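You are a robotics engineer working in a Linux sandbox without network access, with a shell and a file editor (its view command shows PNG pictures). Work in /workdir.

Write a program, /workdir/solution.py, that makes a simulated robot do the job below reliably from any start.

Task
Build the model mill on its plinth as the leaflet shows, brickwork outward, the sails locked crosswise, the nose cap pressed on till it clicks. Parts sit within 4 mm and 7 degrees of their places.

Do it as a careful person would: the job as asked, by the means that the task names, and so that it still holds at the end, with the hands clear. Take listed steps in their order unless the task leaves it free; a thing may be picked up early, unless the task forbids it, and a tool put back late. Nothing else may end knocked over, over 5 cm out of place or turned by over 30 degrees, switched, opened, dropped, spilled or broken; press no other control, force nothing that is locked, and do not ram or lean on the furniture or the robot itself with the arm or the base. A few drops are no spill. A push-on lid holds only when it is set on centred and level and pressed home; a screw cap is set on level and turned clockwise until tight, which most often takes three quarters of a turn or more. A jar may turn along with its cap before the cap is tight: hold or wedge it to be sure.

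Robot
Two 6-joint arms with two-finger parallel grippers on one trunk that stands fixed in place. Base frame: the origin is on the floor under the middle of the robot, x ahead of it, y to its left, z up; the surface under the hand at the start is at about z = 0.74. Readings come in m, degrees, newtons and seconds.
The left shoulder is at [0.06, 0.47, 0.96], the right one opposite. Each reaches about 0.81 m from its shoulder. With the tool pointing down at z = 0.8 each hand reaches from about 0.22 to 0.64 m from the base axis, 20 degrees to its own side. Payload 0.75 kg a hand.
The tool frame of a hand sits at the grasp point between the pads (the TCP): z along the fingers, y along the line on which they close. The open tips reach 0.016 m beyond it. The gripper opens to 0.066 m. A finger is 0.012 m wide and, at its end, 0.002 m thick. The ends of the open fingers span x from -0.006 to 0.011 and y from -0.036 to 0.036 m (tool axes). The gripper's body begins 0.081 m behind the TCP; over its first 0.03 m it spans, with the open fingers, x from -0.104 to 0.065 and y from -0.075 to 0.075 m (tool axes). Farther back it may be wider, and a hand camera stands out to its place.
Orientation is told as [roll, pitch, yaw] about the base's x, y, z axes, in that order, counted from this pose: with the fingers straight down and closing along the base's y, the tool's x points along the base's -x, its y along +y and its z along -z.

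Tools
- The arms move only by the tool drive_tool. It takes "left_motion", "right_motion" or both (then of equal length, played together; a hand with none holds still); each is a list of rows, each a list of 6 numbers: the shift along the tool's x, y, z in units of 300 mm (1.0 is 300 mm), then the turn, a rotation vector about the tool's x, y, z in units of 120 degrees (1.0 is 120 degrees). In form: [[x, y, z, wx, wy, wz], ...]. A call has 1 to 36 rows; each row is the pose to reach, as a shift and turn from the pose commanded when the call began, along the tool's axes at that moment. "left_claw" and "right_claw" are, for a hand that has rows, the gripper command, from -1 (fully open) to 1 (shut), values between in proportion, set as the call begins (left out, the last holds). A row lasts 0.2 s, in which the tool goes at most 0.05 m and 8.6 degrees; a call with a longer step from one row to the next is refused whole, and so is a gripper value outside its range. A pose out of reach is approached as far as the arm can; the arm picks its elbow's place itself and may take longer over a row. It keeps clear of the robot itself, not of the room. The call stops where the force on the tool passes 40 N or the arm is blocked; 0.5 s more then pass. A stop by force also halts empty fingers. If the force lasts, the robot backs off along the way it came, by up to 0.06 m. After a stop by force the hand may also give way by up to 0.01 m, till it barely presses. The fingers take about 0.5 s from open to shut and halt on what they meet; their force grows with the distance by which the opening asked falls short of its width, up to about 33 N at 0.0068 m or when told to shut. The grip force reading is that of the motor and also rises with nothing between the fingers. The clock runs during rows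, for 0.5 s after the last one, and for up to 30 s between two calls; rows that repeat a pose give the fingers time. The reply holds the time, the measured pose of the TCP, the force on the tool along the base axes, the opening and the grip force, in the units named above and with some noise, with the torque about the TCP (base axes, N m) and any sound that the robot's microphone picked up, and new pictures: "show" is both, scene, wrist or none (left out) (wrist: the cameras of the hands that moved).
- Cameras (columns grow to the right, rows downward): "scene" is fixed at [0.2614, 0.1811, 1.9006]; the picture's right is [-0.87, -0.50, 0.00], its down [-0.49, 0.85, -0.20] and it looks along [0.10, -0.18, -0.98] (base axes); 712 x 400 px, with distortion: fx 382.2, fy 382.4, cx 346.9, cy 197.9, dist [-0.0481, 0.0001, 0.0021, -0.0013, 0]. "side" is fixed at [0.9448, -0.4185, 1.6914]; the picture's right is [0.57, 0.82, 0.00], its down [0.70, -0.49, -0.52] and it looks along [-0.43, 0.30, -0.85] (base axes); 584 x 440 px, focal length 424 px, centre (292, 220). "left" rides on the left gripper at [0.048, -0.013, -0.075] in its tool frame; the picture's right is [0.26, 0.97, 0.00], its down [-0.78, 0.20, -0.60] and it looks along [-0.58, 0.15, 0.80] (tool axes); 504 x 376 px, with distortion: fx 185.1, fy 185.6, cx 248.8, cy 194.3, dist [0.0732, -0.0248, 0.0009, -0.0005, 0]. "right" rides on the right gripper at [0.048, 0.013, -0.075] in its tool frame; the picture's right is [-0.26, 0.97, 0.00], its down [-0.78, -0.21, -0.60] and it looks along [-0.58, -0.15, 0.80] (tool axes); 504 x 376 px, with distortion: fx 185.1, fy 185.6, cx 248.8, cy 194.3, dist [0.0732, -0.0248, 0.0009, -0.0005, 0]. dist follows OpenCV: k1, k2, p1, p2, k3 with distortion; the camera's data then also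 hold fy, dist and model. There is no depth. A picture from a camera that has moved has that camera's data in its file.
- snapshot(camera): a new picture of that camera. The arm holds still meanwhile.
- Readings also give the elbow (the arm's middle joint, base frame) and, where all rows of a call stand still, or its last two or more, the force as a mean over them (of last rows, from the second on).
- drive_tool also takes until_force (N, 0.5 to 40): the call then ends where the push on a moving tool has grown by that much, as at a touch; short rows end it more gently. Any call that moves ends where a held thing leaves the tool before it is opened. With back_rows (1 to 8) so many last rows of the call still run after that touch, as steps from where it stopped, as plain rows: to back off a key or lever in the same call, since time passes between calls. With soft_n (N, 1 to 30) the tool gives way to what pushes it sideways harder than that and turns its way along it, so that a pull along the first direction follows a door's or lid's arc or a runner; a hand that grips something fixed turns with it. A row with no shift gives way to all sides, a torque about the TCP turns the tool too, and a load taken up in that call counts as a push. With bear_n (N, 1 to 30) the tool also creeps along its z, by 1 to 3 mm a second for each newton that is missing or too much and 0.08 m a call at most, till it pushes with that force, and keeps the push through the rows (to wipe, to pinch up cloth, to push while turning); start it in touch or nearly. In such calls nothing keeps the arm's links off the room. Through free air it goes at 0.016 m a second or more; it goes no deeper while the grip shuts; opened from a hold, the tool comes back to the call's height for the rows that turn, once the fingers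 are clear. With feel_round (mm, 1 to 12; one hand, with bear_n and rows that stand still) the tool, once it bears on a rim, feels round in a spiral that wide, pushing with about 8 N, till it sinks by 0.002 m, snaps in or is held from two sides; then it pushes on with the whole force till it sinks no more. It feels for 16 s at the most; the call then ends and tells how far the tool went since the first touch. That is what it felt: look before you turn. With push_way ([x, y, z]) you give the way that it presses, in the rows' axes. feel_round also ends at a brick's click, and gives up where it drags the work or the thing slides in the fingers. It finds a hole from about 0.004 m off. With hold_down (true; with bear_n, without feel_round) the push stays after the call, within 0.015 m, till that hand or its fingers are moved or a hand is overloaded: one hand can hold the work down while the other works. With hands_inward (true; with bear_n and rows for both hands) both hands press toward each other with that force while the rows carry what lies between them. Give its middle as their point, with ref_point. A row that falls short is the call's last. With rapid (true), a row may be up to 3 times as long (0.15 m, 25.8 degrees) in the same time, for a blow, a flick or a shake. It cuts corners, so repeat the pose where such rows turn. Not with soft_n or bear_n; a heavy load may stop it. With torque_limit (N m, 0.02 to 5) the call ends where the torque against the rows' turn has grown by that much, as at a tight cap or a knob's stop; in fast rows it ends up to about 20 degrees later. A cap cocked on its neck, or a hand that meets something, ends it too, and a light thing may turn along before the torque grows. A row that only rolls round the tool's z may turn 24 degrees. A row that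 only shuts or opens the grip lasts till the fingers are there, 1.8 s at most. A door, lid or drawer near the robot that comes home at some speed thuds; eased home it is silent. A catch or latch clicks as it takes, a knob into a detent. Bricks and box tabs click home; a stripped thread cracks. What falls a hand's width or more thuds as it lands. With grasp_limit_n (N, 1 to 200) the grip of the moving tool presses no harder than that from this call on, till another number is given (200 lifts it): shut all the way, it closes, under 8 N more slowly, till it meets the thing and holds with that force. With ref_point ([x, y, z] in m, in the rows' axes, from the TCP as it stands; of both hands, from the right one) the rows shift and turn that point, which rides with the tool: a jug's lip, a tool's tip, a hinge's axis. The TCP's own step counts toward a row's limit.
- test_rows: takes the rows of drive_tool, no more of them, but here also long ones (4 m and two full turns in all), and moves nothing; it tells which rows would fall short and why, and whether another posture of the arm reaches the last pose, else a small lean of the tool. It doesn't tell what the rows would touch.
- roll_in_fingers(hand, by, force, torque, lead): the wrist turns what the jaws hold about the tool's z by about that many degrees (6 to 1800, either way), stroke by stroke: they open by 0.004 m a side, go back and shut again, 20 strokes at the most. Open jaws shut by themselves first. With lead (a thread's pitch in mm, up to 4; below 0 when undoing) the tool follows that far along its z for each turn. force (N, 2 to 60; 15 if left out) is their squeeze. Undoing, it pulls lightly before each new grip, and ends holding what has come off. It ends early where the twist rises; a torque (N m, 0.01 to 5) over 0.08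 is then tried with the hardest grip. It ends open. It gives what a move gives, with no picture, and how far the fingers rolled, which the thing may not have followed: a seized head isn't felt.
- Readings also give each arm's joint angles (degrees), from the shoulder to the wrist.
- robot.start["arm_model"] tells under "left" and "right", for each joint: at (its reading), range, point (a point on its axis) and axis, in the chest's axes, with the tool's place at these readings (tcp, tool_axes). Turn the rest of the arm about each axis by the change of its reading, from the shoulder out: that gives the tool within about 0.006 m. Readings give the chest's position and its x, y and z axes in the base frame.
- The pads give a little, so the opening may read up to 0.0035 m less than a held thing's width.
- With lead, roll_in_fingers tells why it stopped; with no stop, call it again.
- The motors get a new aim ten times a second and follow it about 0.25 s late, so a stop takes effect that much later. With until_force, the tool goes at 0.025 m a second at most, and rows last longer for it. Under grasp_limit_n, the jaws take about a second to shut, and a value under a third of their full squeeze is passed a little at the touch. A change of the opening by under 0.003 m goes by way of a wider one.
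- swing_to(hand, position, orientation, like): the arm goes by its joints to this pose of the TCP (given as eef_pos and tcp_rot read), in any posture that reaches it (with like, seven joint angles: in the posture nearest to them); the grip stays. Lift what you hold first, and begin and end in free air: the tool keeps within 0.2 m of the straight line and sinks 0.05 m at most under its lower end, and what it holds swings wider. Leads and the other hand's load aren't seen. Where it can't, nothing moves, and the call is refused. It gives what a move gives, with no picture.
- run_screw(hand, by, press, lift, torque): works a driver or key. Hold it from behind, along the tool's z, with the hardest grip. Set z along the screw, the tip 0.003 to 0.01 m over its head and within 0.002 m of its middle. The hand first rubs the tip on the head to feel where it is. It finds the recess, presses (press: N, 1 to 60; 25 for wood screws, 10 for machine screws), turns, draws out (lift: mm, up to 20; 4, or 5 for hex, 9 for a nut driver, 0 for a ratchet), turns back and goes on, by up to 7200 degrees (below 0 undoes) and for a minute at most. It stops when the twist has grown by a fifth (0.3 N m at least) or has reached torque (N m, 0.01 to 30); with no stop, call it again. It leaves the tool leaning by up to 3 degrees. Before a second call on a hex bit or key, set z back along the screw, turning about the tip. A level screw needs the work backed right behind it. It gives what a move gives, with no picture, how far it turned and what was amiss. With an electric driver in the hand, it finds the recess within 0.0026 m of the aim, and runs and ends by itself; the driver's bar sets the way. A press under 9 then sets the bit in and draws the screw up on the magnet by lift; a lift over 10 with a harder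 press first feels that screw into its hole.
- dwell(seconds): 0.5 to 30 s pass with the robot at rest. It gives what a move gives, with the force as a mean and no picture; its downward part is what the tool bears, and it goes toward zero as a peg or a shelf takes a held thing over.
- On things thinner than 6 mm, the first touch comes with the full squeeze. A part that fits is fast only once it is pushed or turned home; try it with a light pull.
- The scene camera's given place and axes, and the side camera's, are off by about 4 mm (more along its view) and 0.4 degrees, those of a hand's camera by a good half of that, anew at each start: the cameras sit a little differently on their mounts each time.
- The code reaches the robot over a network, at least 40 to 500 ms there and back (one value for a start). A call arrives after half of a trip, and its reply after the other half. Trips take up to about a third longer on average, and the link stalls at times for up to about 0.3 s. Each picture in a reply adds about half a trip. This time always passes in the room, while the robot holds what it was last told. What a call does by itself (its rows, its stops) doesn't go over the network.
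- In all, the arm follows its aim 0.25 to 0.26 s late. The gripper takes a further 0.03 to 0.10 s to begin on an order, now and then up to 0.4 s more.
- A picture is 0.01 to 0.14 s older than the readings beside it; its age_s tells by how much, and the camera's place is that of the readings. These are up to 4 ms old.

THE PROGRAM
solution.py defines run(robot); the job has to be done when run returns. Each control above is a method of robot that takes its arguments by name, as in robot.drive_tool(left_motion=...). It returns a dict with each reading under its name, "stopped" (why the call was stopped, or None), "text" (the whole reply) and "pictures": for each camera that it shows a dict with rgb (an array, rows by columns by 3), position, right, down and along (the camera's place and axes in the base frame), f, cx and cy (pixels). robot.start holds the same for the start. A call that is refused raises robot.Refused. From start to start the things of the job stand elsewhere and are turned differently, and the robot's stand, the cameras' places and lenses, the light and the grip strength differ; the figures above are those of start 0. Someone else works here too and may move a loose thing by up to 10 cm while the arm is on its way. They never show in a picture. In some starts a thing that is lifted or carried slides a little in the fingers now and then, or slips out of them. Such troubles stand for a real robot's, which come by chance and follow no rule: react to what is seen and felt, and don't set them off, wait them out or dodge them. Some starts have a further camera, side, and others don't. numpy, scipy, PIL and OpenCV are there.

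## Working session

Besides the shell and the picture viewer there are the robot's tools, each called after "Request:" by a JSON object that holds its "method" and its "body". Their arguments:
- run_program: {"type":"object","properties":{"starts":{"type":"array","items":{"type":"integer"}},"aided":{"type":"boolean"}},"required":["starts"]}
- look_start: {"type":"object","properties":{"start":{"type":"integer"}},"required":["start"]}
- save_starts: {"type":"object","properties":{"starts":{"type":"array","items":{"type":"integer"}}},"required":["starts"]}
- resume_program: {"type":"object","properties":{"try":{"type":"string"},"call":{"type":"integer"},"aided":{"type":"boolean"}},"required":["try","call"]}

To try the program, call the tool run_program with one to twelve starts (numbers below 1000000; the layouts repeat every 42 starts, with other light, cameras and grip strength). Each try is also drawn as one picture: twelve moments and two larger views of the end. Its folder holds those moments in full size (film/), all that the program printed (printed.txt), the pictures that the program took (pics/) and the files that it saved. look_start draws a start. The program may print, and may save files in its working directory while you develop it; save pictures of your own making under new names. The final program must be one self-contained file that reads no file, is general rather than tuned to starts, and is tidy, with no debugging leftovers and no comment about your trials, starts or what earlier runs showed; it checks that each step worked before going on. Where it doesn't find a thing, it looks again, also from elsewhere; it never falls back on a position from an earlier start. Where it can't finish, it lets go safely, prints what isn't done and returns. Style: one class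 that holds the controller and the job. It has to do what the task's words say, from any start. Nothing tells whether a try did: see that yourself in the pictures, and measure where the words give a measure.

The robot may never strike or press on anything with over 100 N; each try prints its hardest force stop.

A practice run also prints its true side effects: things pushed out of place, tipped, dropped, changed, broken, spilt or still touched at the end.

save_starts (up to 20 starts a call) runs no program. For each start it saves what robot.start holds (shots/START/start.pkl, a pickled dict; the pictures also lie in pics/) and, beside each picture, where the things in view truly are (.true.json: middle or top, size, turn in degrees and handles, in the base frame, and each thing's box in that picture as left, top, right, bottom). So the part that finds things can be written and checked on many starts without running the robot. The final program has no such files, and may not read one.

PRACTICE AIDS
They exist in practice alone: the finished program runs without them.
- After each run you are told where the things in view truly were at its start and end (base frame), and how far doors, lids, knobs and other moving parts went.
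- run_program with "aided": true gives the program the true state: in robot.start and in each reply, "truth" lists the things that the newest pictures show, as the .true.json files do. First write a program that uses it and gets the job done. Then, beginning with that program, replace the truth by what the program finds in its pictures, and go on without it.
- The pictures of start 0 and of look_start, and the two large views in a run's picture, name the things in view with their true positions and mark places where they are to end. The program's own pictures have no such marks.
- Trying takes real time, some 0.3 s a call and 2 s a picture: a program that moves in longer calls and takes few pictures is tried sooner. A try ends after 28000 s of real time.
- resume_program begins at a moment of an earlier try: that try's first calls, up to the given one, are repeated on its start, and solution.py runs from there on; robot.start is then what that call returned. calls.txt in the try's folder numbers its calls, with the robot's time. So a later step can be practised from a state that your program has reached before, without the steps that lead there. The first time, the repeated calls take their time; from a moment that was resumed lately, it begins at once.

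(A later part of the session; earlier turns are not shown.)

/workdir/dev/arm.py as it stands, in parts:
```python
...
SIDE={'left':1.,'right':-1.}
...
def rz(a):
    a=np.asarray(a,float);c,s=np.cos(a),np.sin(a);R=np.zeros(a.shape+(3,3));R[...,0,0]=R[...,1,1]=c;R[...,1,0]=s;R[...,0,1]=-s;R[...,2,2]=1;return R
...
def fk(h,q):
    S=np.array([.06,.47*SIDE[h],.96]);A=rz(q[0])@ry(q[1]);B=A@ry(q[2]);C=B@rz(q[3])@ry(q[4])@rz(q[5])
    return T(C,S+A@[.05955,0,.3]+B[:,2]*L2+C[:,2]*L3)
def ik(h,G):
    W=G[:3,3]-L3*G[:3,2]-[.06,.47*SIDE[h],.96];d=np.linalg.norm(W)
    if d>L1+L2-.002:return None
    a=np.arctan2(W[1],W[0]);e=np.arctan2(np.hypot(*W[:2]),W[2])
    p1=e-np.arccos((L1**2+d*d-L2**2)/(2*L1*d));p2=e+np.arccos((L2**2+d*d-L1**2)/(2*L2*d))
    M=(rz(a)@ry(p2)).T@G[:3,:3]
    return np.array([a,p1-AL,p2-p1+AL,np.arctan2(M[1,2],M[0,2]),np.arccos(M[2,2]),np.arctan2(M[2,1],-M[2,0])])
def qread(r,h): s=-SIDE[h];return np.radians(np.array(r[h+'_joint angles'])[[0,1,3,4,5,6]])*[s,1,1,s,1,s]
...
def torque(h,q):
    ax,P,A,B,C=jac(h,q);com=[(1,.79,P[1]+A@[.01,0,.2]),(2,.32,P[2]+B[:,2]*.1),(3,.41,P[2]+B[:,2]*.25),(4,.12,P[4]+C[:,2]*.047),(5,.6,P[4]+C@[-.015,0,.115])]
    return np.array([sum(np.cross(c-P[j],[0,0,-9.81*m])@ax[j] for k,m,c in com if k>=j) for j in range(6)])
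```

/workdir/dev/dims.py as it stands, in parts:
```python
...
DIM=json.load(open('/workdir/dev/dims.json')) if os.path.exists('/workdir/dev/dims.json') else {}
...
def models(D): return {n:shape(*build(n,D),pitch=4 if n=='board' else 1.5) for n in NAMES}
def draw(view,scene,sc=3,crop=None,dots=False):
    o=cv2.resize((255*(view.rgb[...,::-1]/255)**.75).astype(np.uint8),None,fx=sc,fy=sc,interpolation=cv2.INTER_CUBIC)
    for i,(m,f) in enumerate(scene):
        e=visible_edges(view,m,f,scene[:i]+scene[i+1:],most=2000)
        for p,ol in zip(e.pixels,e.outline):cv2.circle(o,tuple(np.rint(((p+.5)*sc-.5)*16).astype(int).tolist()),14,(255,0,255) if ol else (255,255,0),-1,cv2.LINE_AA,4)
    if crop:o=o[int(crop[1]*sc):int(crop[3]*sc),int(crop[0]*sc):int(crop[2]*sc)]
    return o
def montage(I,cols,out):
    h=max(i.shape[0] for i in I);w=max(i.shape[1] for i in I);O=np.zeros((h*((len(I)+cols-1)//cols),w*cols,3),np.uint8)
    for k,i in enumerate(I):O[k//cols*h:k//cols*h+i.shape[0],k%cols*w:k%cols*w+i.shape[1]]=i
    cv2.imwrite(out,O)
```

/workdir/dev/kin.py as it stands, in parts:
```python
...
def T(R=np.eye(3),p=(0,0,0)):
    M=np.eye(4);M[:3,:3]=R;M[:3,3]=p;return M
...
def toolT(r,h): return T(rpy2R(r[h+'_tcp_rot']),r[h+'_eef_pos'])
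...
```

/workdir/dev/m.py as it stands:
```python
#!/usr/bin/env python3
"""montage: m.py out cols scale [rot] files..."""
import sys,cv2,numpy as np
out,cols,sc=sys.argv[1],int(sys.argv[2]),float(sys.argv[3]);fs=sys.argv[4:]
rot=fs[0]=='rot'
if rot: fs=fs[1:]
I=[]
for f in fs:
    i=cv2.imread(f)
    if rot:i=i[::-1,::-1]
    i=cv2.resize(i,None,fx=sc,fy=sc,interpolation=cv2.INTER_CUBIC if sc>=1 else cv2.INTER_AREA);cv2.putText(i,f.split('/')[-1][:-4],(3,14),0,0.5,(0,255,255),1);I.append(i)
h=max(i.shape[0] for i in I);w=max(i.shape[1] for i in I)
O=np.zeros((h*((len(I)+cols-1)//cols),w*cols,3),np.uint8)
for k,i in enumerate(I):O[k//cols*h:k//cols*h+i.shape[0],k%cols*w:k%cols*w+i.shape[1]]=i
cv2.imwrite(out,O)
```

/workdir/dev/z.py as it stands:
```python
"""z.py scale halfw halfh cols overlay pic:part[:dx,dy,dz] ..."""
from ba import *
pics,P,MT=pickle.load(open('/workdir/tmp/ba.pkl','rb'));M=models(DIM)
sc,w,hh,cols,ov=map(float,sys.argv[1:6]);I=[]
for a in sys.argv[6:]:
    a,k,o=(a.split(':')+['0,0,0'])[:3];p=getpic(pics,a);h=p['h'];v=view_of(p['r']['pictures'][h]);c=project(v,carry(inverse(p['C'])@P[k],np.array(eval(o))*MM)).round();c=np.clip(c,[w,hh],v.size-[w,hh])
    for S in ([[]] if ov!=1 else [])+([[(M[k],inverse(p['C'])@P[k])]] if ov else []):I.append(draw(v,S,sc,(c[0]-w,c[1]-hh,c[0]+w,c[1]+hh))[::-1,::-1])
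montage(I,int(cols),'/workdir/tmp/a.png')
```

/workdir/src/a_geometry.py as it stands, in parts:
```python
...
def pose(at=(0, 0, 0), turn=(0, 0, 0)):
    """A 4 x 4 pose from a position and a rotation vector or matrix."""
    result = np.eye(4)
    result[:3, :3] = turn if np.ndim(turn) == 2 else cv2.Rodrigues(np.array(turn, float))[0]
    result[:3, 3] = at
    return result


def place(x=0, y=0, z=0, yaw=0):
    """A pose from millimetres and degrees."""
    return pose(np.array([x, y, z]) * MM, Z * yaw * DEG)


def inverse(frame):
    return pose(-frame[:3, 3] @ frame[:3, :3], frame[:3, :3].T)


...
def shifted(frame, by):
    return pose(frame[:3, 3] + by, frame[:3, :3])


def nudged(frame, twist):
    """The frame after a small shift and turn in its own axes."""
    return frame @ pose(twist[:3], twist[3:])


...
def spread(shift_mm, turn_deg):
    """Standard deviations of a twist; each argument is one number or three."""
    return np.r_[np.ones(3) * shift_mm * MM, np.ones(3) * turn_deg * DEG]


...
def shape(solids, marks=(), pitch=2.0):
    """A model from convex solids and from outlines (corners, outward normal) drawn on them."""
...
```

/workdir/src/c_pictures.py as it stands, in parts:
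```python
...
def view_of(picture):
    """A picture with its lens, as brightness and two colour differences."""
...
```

Request:
{"method": "run_program", "body": {"starts": [0,9]}}

```text
start 0: the program ran to its end; ended at 214 s after 160 calls; force stops 0; side effects: none; picture: runs/013_start0/film.png
truly, at the start (base frame, m): door wall middle [0.42, 0.265, 0.782], turned -30.0 degrees; window wall middle [0.42, 0.165, 0.782], turned -30.0 degrees; window wall middle [0.42, 0.215, 0.782], turned -30.0 degrees; window wall middle [0.42, 0.315, 0.782], turned -30.0 degrees; doorstep block middle [0.329, 0.284, 0.756], turned -169.0 degrees; gallery deck middle [0.56, 0.35, 0.768], turned 28.0 degrees; gallery railing middle [0.43, -0.255, 0.768], turned 0.0 degrees; gallery railing middle [0.43, -0.3, 0.768], turned 0.0 degrees; gallery railing middle [0.43, -0.345, 0.768], turned 0.0 degrees; gallery railing middle [0.43, -0.39, 0.768], turned 0.0 degrees; wide storey middle [0.63, 0.169, 0.778], turned 89.0 degrees; medium storey middle [0.403, -0.157, 0.778], turned 16.0 degrees; narrow storey middle [0.512, 0.171, 0.778], turned 10.0 degrees; mill head middle [0.559, -0.15, 0.767], turned -90.0 degrees; mill roof middle [0.66, 0.06, 0.771], turned 0.0 degrees; mill fantail middle [0.66, -0.045, 0.775], turned -90.0 degrees
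truly, at the end (base frame, m): door wall middle [0.42, 0.265, 0.782], turned -30.0 degrees; window wall middle [0.42, 0.165, 0.782], turned -30.0 degrees; window wall middle [0.42, 0.215, 0.782], turned -30.0 degrees; window wall middle [0.42, 0.315, 0.782], turned -30.0 degrees; doorstep block middle [0.329, 0.284, 0.756], turned -169.0 degrees; gallery deck middle [0.56, 0.35, 0.768], turned 28.0 degrees; gallery railing middle [0.43, -0.255, 0.768], turned 0.0 degrees; gallery railing middle [0.43, -0.3, 0.768], turned 0.0 degrees; gallery railing middle [0.43, -0.345, 0.768], turned 0.0 degrees; gallery railing middle [0.43, -0.39, 0.768], turned 0.0 degrees; wide storey middle [0.63, 0.169, 0.778], turned 89.0 degrees; medium storey middle [0.403, -0.157, 0.778], turned 16.0 degrees; narrow storey middle [0.512, 0.171, 0.778], turned 10.0 degrees; mill head middle [0.559, -0.15, 0.767], turned -90.0 degrees; mill roof middle [0.66, 0.06, 0.771], turned 0.0 degrees; mill fantail middle [0.66, -0.045, 0.775], turned -90.0 degrees
0.03 None [0.3972, 0.0349, 0.9691] [0.3973, -0.0644, 0.9698] []
0.01 None [0.3978, 0.015, 0.9681] [0.3973, -0.0642, 0.97] []
0 None [0.3986, 0.005, 0.9681] [0.3973, -0.064, 0.9701] []
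-0.01 None [0.3989, -0.0054, 0.967] [0.3974, -0.0639, 0.9702] []
-0.02 None [0.3984, -0.0151, 0.9667] [0.3975, -0.0638, 0.9703] []
-0.03 None [0.3986, -0.0251, 0.9669] [0.3975, -0.0637, 0.9704] []

start 9: the program ran to its end; ended at 219 s after 160 calls; force stops 0; side effects: none; picture: runs/013_start9/film.png
truly, at the start (base frame, m): door wall middle [0.32, 0.265, 0.782], turned -30.0 degrees; window wall middle [0.32, 0.165, 0.782], turned -30.0 degrees; window wall middle [0.32, 0.215, 0.782], turned -30.0 degrees; window wall middle [0.32, 0.315, 0.782], turned -30.0 degrees; doorstep block middle [0.393, 0.355, 0.763], turned -13.0 degrees; gallery deck middle [0.561, 0.372, 0.768], turned 84.0 degrees; gallery railing middle [0.33, -0.255, 0.768], turned 0.0 degrees; gallery railing middle [0.33, -0.3, 0.768], turned 0.0 degrees; gallery railing middle [0.33, -0.345, 0.768], turned 0.0 degrees; gallery railing middle [0.33, -0.39, 0.768], turned 0.0 degrees; wide storey middle [0.536, 0.134, 0.778], turned -166.0 degrees; medium storey middle [0.319, -0.123, 0.778], turned -173.0 degrees; narrow storey middle [0.447, 0.184, 0.778], turned -112.0 degrees; mill head middle [0.459, -0.15, 0.767], turned -90.0 degrees; mill roof middle [0.56, 0.06, 0.771], turned 0.0 degrees; mill fantail middle [0.56, -0.045, 0.775], turned -90.0 degrees
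truly, at the end (base frame, m): door wall middle [0.32, 0.265, 0.782], turned -30.0 degrees; window wall middle [0.32, 0.165, 0.782], turned -30.0 degrees; window wall middle [0.32, 0.215, 0.782], turned -30.0 degrees; window wall middle [0.32, 0.315, 0.782], turned -30.0 degrees; doorstep block middle [0.393, 0.355, 0.763], turned -13.0 degrees; gallery deck middle [0.561, 0.372, 0.768], turned 84.0 degrees; gallery railing middle [0.33, -0.255, 0.768], turned 0.0 degrees; gallery railing middle [0.33, -0.3, 0.768], turned 0.0 degrees; gallery railing middle [0.33, -0.345, 0.768], turned 0.0 degrees; gallery railing middle [0.33, -0.39, 0.768], turned 0.0 degrees; wide storey middle [0.536, 0.134, 0.778], turned -166.0 degrees; medium storey middle [0.319, -0.123, 0.778], turned -173.0 degrees; narrow storey middle [0.447, 0.184, 0.778], turned -112.0 degrees; mill head middle [0.459, -0.15, 0.767], turned -90.0 degrees; mill roof middle [0.56, 0.06, 0.771], turned 0.0 degrees; mill fantail middle [0.56, -0.045, 0.775], turned -90.0 degrees
0.03 None [0.3975, 0.0354, 0.9688] [0.399, -0.0631, 0.9699] []
0.01 None [0.3987, 0.0164, 0.9682] [0.3991, -0.0629, 0.9701] []
0 None [0.3989, 0.0058, 0.968] [0.3992, -0.0628, 0.9701] []
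-0.01 None [0.3993, -0.0043, 0.9672] [0.3993, -0.0627, 0.9702] []
-0.02 None [0.3999, -0.0143, 0.9675] [0.3993, -0.0626, 0.9703] []
-0.03 None [0.4, -0.0241, 0.9666] [0.3993, -0.0625, 0.9704] []
```

```bash
cd /workdir; cat > tmp/an3.py <<'E'
import sys;sys.path.insert(0,'/workdir/dev')
from arm import *
np.set_printoptions(precision=2,sign=' ',floatmode='fixed')
from collections import defaultdict
S=defaultdict(list);M=defaultdict(list)
for f in sys.argv[1:]:
    for n,G,Q,r0,r in pickle.load(open(f,'rb')):
        for h in G:
            t=toolT(r,h);q=G[h];e=np.degrees(ik(h,t)-q);S[n].append(np.r_[e,(t[:3,3]-fk(h,q)[:3,3])@rz(q[0])*1e3])
            e0=np.degrees(q-ik(h,toolT(r0,h)))
            for j in range(6):
                if abs(e0[j])>.15:M[n[0],j].append((e[j],e0[j],torque(h,q)[1]))
for k,v in S.items():v=np.array(v);s=np.sqrt((v*v).mean(0));print(k,s[:6],s[6:],v.mean(0)[6:])
for k,v in sorted(M.items()):
    v=np.array(v);print(k,[f'{v[m,0].mean():.2f}+-{v[m,0].std():.2f}' for m in(v[:,1]>.4,(v[:,1]>0)&(v[:,1]<.4),(v[:,1]<0)&(v[:,1]>-.4),v[:,1]<-.4)])
print(r['text'])
E
python tmp/an3.py runs/013*/out.pkl | head -32; python dev/m.py tmp/a.png 2 1.3 $(ls runs/013_start9/pics/*left.png | tail -1) $(ls runs/010_start513/pics/*left.png | tail -3)
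```

```text
('a', 0) [ 0.10  0.18  0.32  0.19  0.28  0.22] [ 1.89  0.83  2.78] [ 1.44  0.13  2.49]
('a', 1) [ 0.08  0.13  0.26  0.25  0.26  0.24] [ 1.44  0.74  2.35] [ 1.10  0.08  2.02]
('a', 2) [ 0.08  0.08  0.25  0.21  0.25  0.21] [ 1.33  0.64  2.15] [ 1.06  0.06  1.84]
('a', 3) [ 0.07  0.08  0.24  0.23  0.22  0.21] [ 1.32  0.65  2.07] [ 1.08 -0.07  1.85]
('b', 0) [ 0.12  0.16  0.29  0.23  0.32  0.24] [ 1.92  1.19  3.08] [ 1.47  0.30  2.69]
('b', 1) [ 0.08  0.10  0.25  0.23  0.26  0.22] [ 1.44  0.69  1.96] [ 1.09  0.09  1.70]
('b', 2) [ 0.07  0.07  0.23  0.19  0.24  0.17] [ 1.39  0.68  1.89] [ 1.07  0.12  1.60]
('b', 3) [ 0.07  0.07  0.23  0.26  0.21  0.20] [ 1.30  0.55  1.78] [ 0.97  0.22  1.54]
('c', 0) [ 0.14  0.16  0.35  0.26  0.27  0.31] [ 1.94  1.07  3.30] [ 1.62  0.18  2.85]
('c', 1) [ 0.11  0.12  0.25  0.22  0.25  0.22] [ 1.38  0.95  2.31] [ 1.14  0.18  2.00]
('c', 2) [ 0.08  0.08  0.21  0.25  0.21  0.26] [ 1.22  0.69  1.87] [ 1.02  0.09  1.62]
('c', 3) [ 0.08  0.08  0.18  0.22  0.21  0.22] [ 1.11  0.78  1.69] [ 0.92  0.11  1.47]
('a', 0) ['0.02+-0.12', '-0.00+-0.05', '0.13+-0.12', '0.03+-0.10']
('a', 1) ['-0.23+-0.14', '-0.12+-0.08', '-0.00+-0.13', '-0.07+-0.13']
('a', 2) ['-0.40+-0.13', '-0.24+-0.08', '0.00+-0.13', '-0.07+-0.20']
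('a', 3) ['0.02+-0.22', '-0.11+-0.22', '0.09+-0.29', '0.02+-0.20']
('a', 4) ['-0.15+-0.24', '-0.14+-0.19', '0.21+-0.19', '-0.02+-0.34']
('a', 5) ['-0.09+-0.18', '-0.07+-0.28', '0.09+-0.19', '0.11+-0.27']
('b', 0) ['0.07+-0.11', '0.02+-0.10', '0.08+-0.10', '0.01+-0.12']
('b', 1) ['-0.07+-0.14', '-0.03+-0.10', '-0.10+-0.05', '-0.15+-0.09']
('b', 2) ['-0.34+-0.14', '-0.21+-0.11', '-0.15+-0.01', '-0.17+-0.22']
('b', 3) ['0.05+-0.24', '0.04+-0.32', '0.01+-0.19', '0.04+-0.27']
('b', 4) ['-0.05+-0.27', '-0.16+-0.19', '0.03+-0.26', '0.05+-0.34']
('b', 5) ['0.02+-0.22', '-0.04+-0.20', '0.05+-0.22', '-0.01+-0.26']
('c', 0) ['0.06+-0.14', '-0.08+-0.13', '0.12+-0.10', '-0.02+-0.14']
('c', 1) ['-0.09+-0.11', '-0.10+-0.11', '-0.17+-0.06', '-0.13+-0.11']
('c', 2) ['-0.35+-0.17', '-0.21+-0.11', '0.01+-0.15', '-0.04+-0.19']
('c', 3) ['0.09+-0.30', '0.04+-0.23', '-0.01+-0.23', '0.06+-0.23']
('c', 4) ['-0.19+-0.22', '-0.10+-0.19', '0.10+-0.15', '0.01+-0.27']
('c', 5) ['-0.12+-0.26', '-0.04+-0.28', '-0.01+-0.25', '0.13+-0.32']
time: 207.7
left_eef_pos: [0.4687, 0.1635, 0.9518]
```

View /workdir/tmp/a.png

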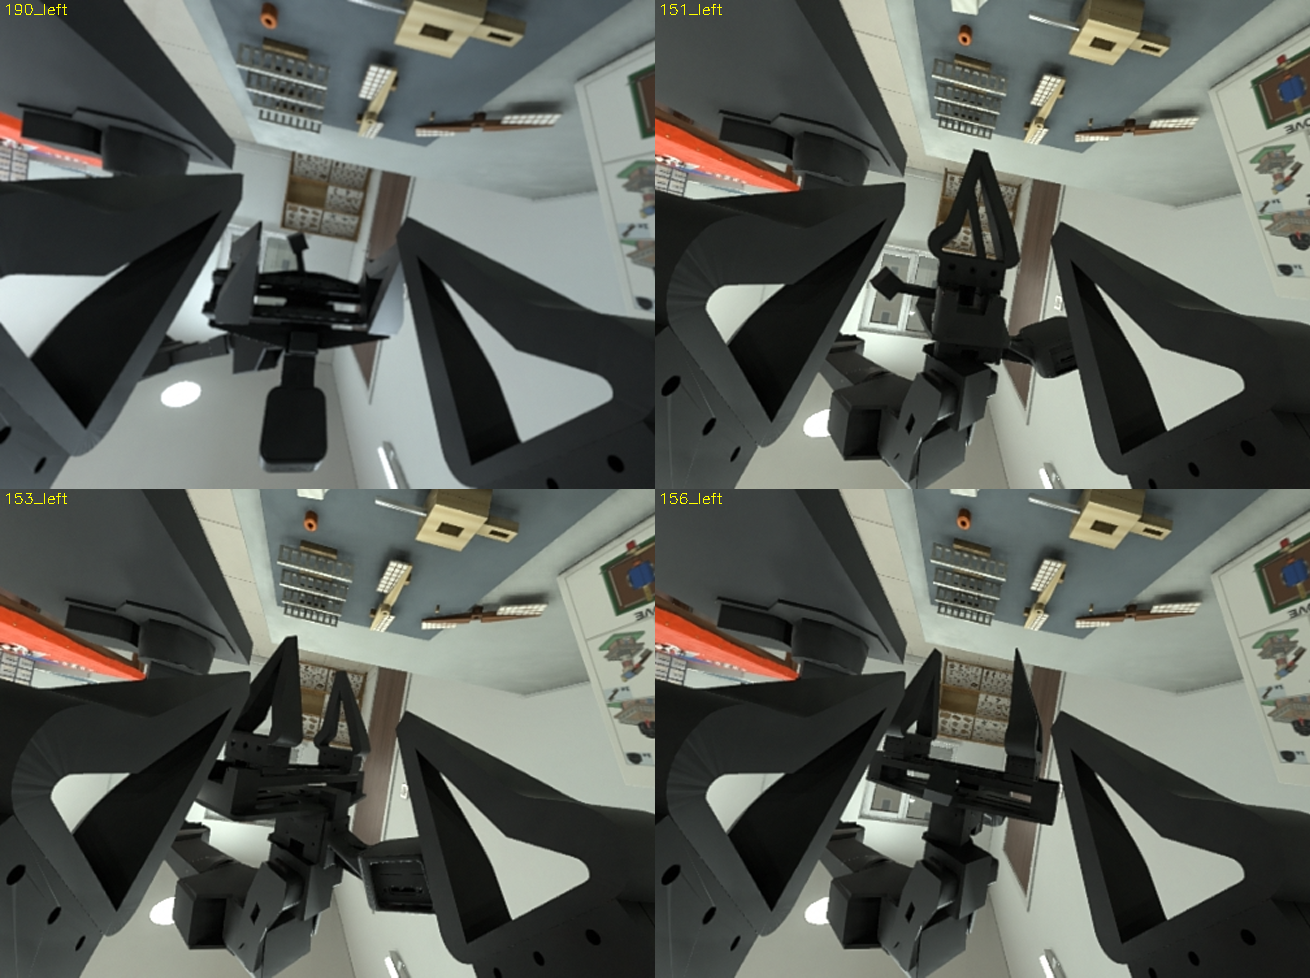

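```bash
cd /workdir/dev; export OMP_NUM_THREADS=1
cat > ../tmp/h.py <<'E'
import sys;sys.path.insert(0,'/workdir/dev')
from ba import *
import arm as A
E={'left':([-0.51,0.34,-0.12,1.69,0.64,2.69],[1.15,-0.67,-0.84,-0.01,-0.42,-0.06]),'right':([-0.25,-0.03,-0.57,0.96,-0.84,3.08],[-6.1,-1.07,-1.04,0,0.09,-0.03])}
def chain(r,h):
    F=nudged(pose([.06,.47*A.SIDE[h],.96]),E[h][1]*spread(1,1));Fs=[]
    for off,ax,a in zip([(0,0,0),(0,0,0),(.05955,0,.3),(0,0,.3),(0,0,0),(0,0,.1998)],[Z,Y,Y,Z,Y,Z],A.qread(r,h)+np.array(E[h][0])*DEG):
        F=F@pose(off,ax*a);Fs.append(F)
    return Fs
MT=pickle.load(open('../tmp/mt.pkl','rb'));M=models(DIM)
hand=shape([box((-22,22),128,(-103,-70)),box((20,63),(2,23),(-96,-70)),box((-106,-55),48,(-128,-81)),box((-60,0),30,(-128,-100)),box((-35,35),66,(-125,-81)),box((-38,22),44,(-215,-120))])
fore=shape([box(60,70,(20,330))],pitch=4);upper=shape([box((-25,25),66,(0,330)),box((0,85),66,(275,330))],pitch=4)
I=[];L=pickle.load(open('/workdir/runs/010_start513/log.pkl','rb'));last=None
for n,h,G,_,r in L:
    if 'left_tcp_rot' in r:last=r
    if n!='other':continue
    print(list(r));C=chain(last,'left')[5]@shifted(MT[513,'left'],-1.3*MM*Z);F=[inverse(C)@f for f in chain(last,'right')];v=view_of(r['pictures']['left']);v.rgb=255*(v.rgb/255)**.7
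    I.append(draw(v,[(hand,F[5]),(fore,F[2]),(upper,F[1]),(M['finger0'],F[5]@place(0,33,-1.3)),(M['finger1'],F[5]@place(0,-33,-1.3))],3.2,(115,100,335,376)))
montage(I,3,'../tmp/a.png')
print(np.array(L[0][4]['arm_model']['left']['range']).T)
E
python ../tmp/h.py
```

```text
['stopped', 'text', 'time', 'left_eef_pos', 'left_tcp_rot', 'left_wrist_force', 'left_torque', 'left_finger_gap', 'left_finger_force', 'left_joint angles', 'left_elbow', 'right_eef_pos', 'right_tcp_rot', 'right_wrist_force', 'right_torque', 'right_finger_gap', 'right_finger_force', 'right_joint angles', 'right_elbow', "left joints allow a turn about the tool's z of", 'chest position', 'chest axes', 'pictures']Traceback (most recent call last):
  File "/workdir/dev/../tmp/h.py", line 17, in <module>
    print(list(r));C=chain(last,'left')[5]@shifted(MT[513,'left'],-1.3*MM*Z);F=[inverse(C)@f for f in chain(last,'right')];v=view_of(r['pictures']['left']);v.rgb=255*(v.rgb/255)**.7
                                                                                                                                     ~~~~~~~~~~~~~^^^^^^^^
KeyError: 'left'
```

View /workdir/tmp/a.png

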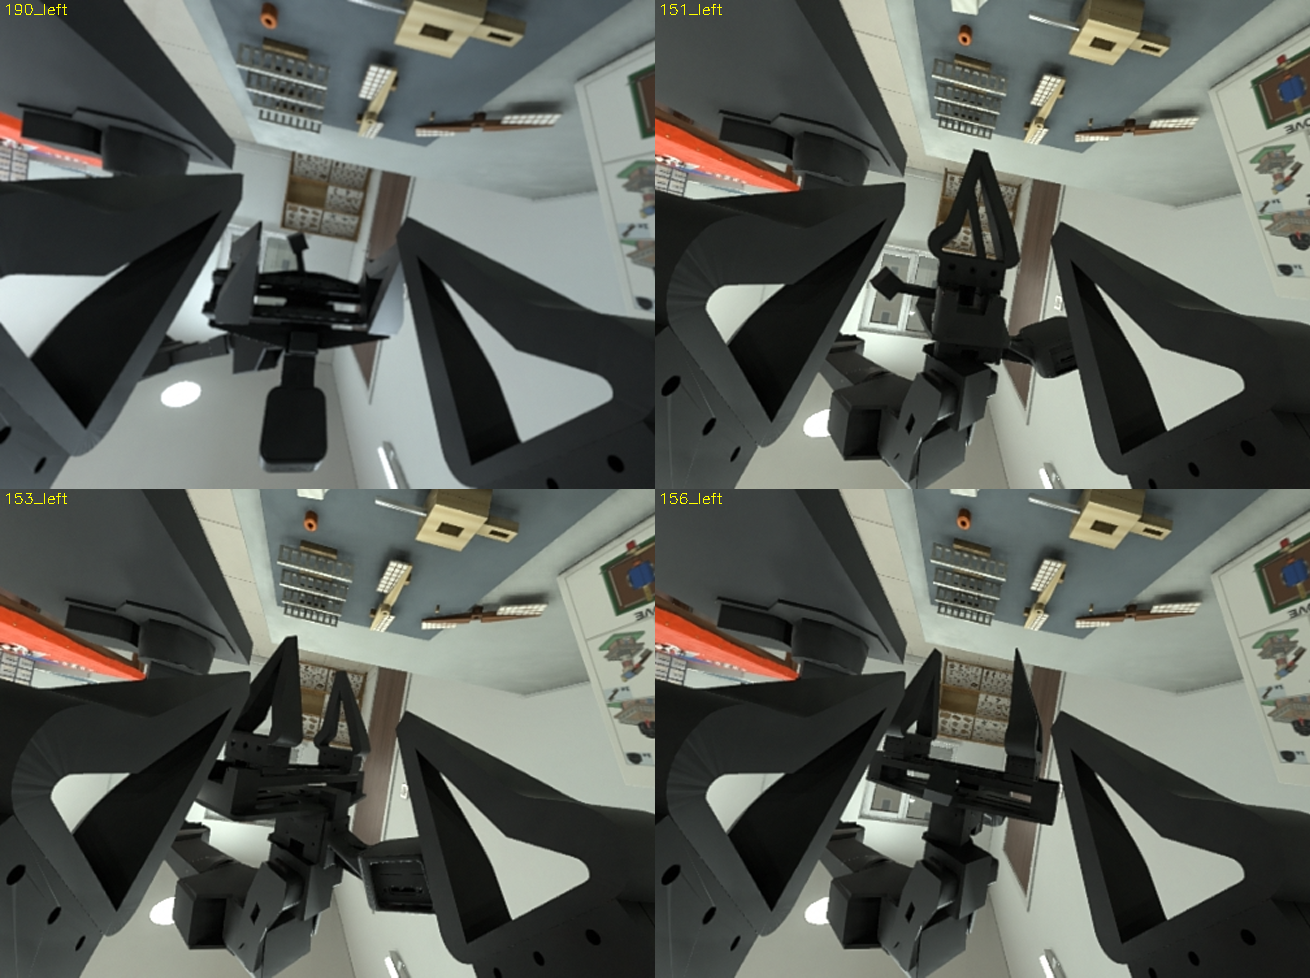

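View /workdir/tmp/o0.png

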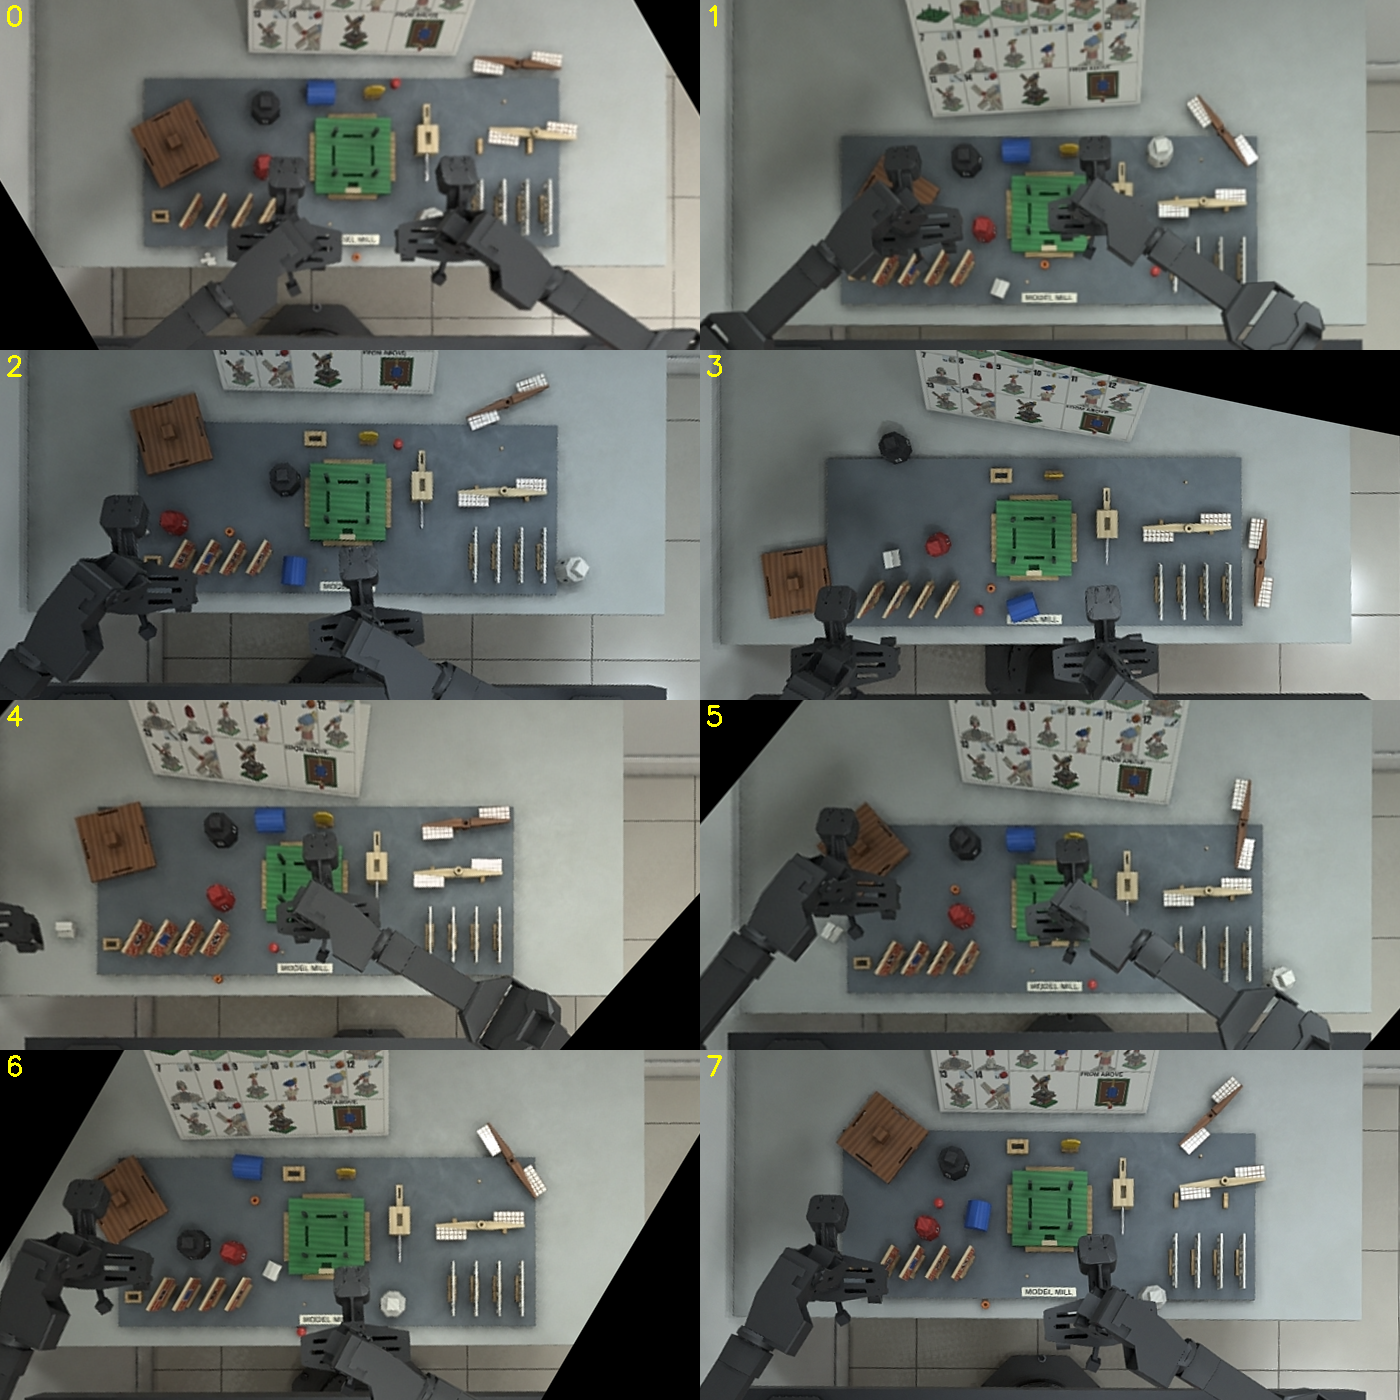

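```bash
cd /workdir/dev; export OMP_NUM_THREADS=1; sed -i "s/if n!='other':continue/if n!='other' or not r['pictures']:continue/; s/print(list(r));/print(len(r));/" ../tmp/h.py; python ../tmp/h.py
```

```text
23
4
4
[[-175. -104.    0.    2. -175. -105. -175.]
 [ 175.   70.    0.  178.  175.  126.  175.]]
```

View /workdir/tmp/a.png

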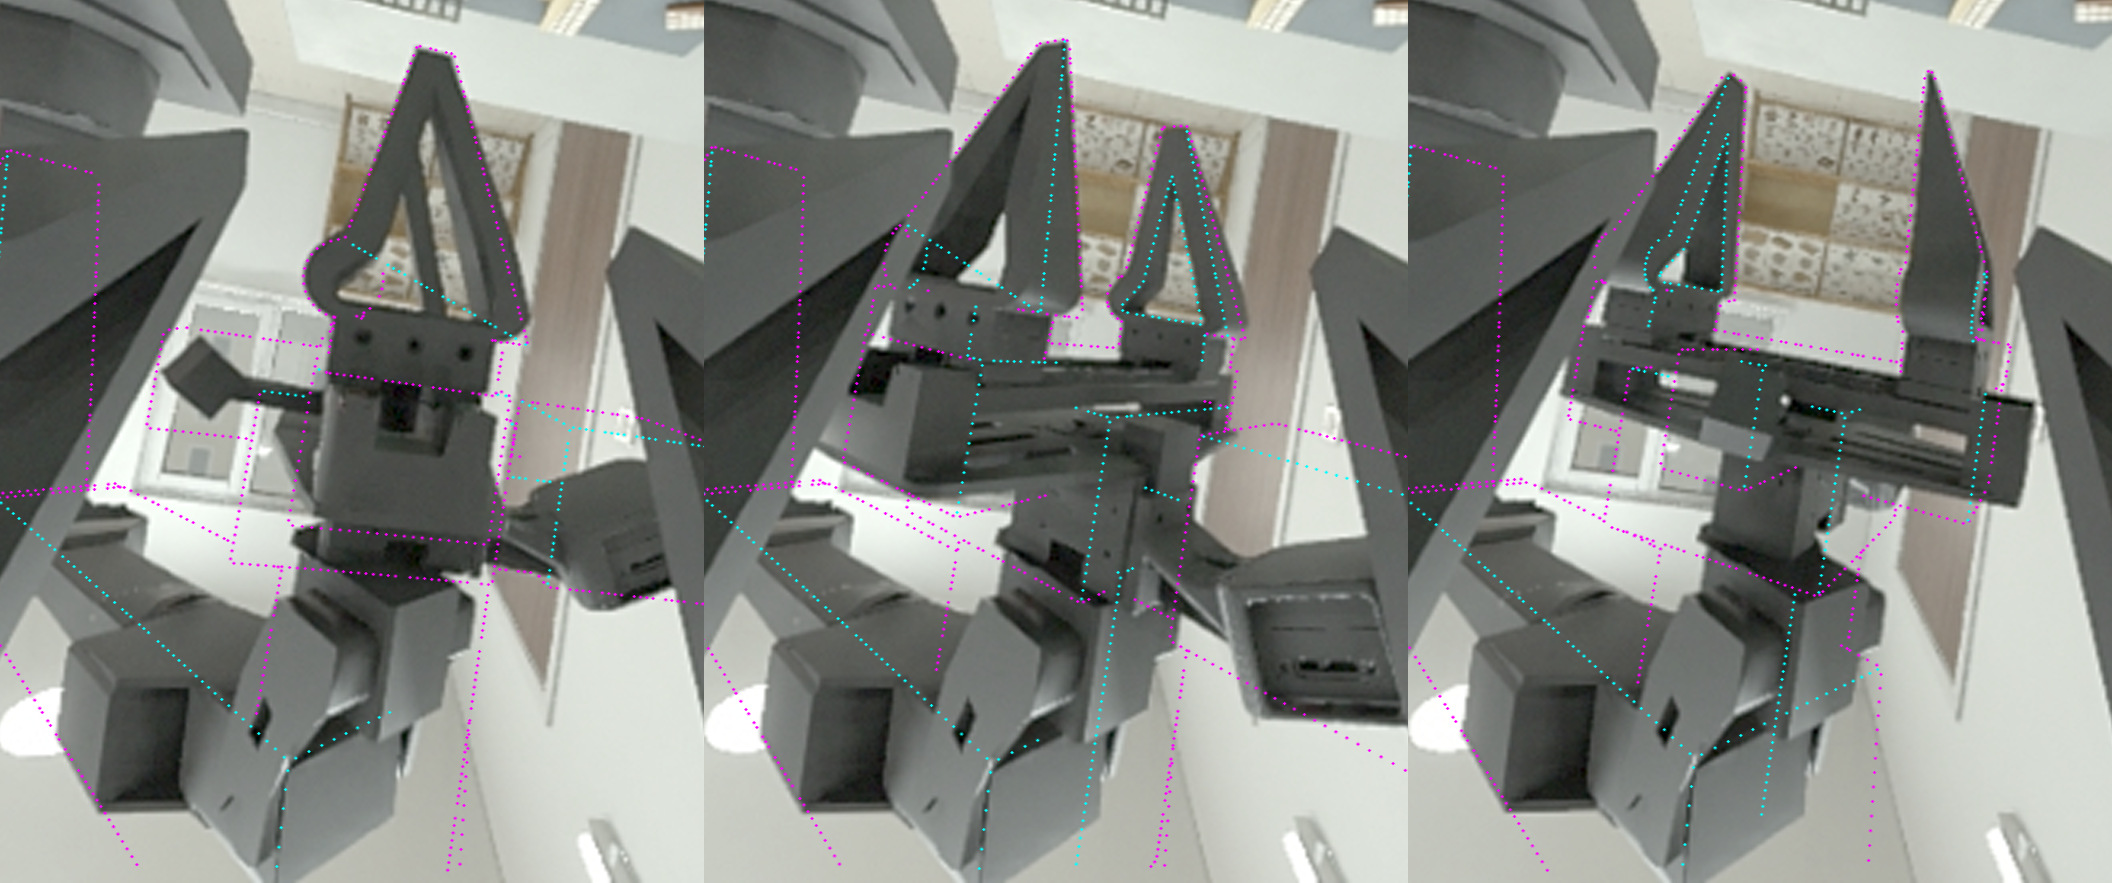

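```bash
cd /workdir/dev; export OMP_NUM_THREADS=1
python z.py 3 75 60 4 0 24:wall0:0,0,25 25:wall0:0,0,25 26:wall1:0,0,25 28:wall3:0,0,25 r69:rail0:0,0,12 r72:rail0:0,0,12 22:step 23:step r61:fantail:0,0,15 10:roof:0,0,10 r87:cap:0,0,10 r84:ring:0,0,5; python - <<'E'
import sys;sys.path.insert(0,'/workdir/dev')
from arm import *
D=[]
for f in glob.glob('/workdir/runs/013*/out.pkl'):
    for n,G,Q,r0,r in pickle.load(open(f,'rb')):
        for h in G:q=ik(h,toolT(r,h));D.append((np.degrees(q-Q[h][0]),np.degrees(q-ik(h,toolT(r0,h))),torque(h,q)))
e,d,t=map(np.array,zip(*D))
for j in range(6):
    m=abs(d[:,j])>.6;sg=np.sign(d[m,j]);A=np.c_[t[m,j],-sg,-sg*abs(t[m,j])*(j in(1,4))];x=np.linalg.solve(A.T@A+1e-3*np.eye(3),A.T@e[m,j]);print(j,m.sum(),x,(A@x-e[m,j]).std().round(2))
E
```

```text
0 99 [0.     0.2396 0.    ] 0.12
1 117 [0.1626 0.2172 0.077 ] 0.12
2 129 [0.1844 0.4778 0.    ] 0.19
3 138 [0.7228 0.089  0.    ] 0.27
4 125 [ 0.35    0.0863 -0.0046] 0.21
5 155 [7.5302 0.3    0.    ] 0.29
```

View /workdir/tmp/a.png

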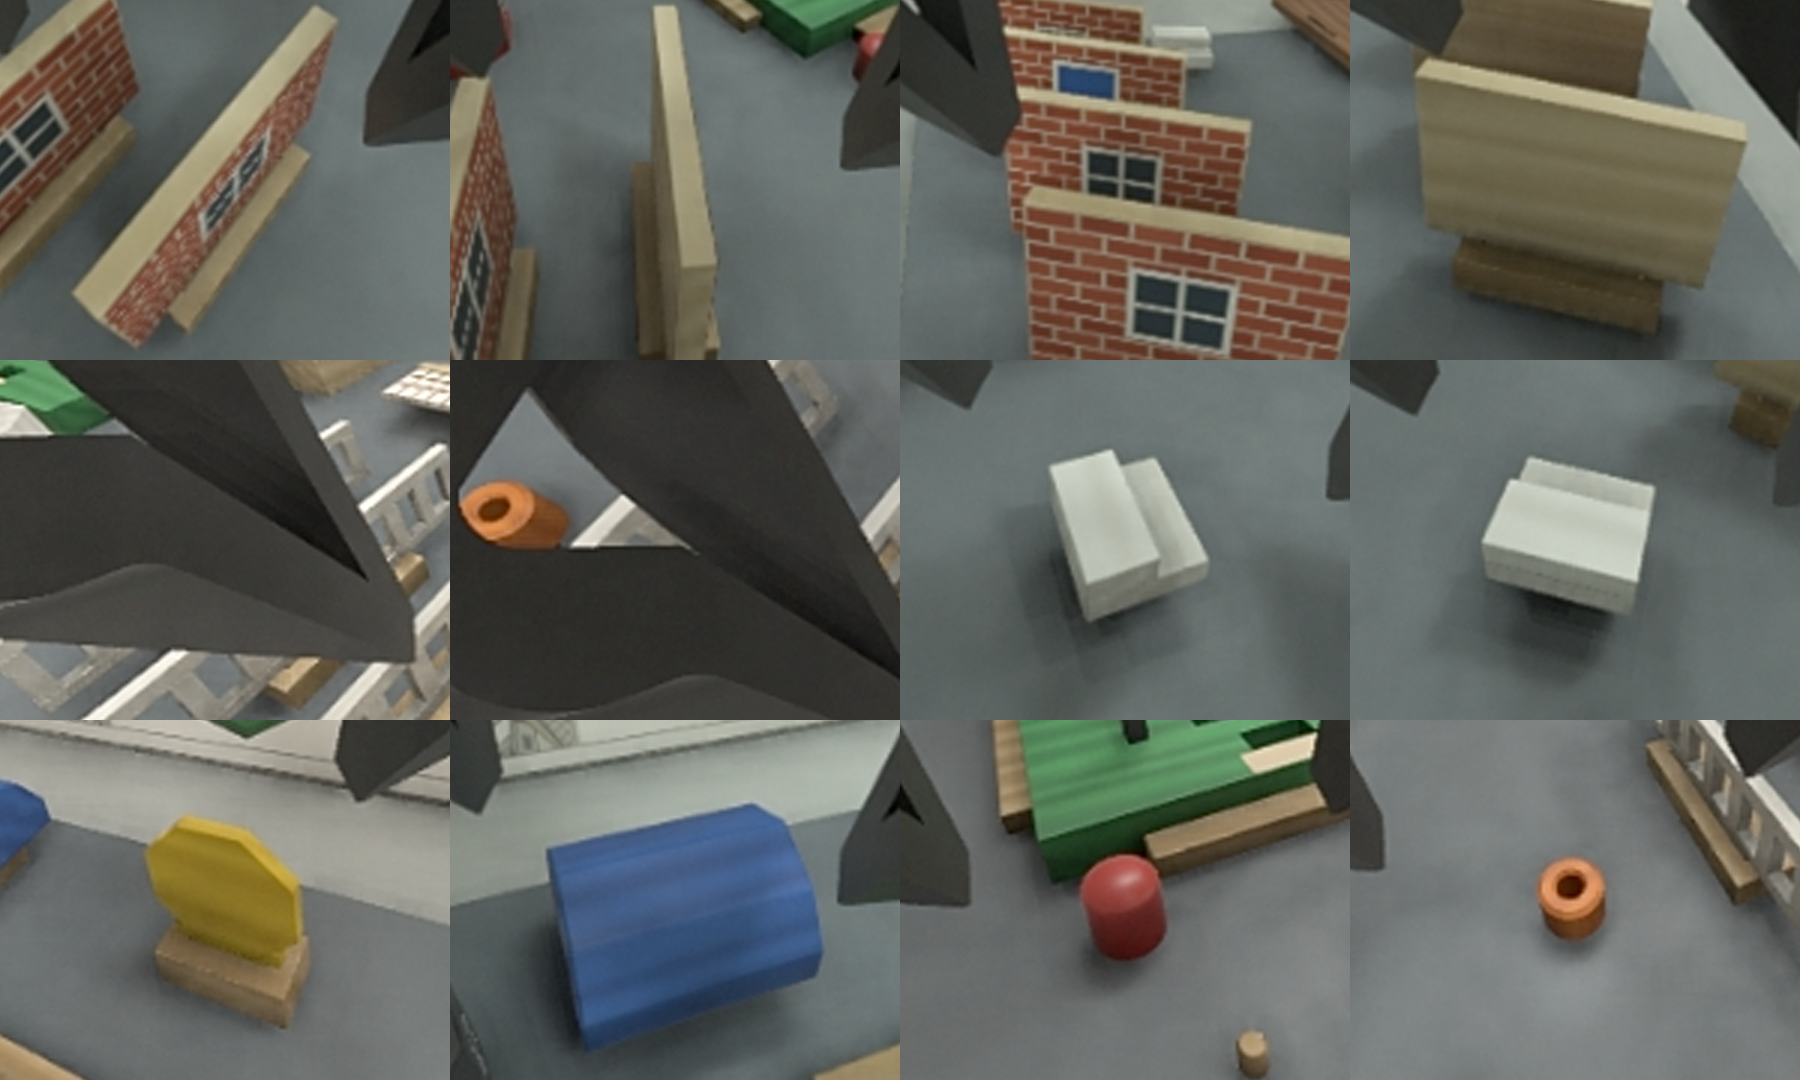

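View /workdir/tmp/l2.png

```text
The path /workdir/tmp/l2.png does not exist. Please provide a valid path.
```

```bash
cd /workdir/dev; export OMP_NUM_THREADS=1; python z.py 7 22 22 6 2 r72:ring:0,0,5 r83:ring:0,0,5 r84:ring:0,0,5 r85:ring:0,0,5 r67:ring:0,0,5 r64:ring:0,0,5 r86:cap:0,0,10 r87:cap:0,0,10 r88:cap:0,0,10; cp ../tmp/a.png ../tmp/b.png; python z.py 4 110 50 2 2 r72:rail2:0,0,12 r69:rail2:0,0,12
```

```text
(no output)
```

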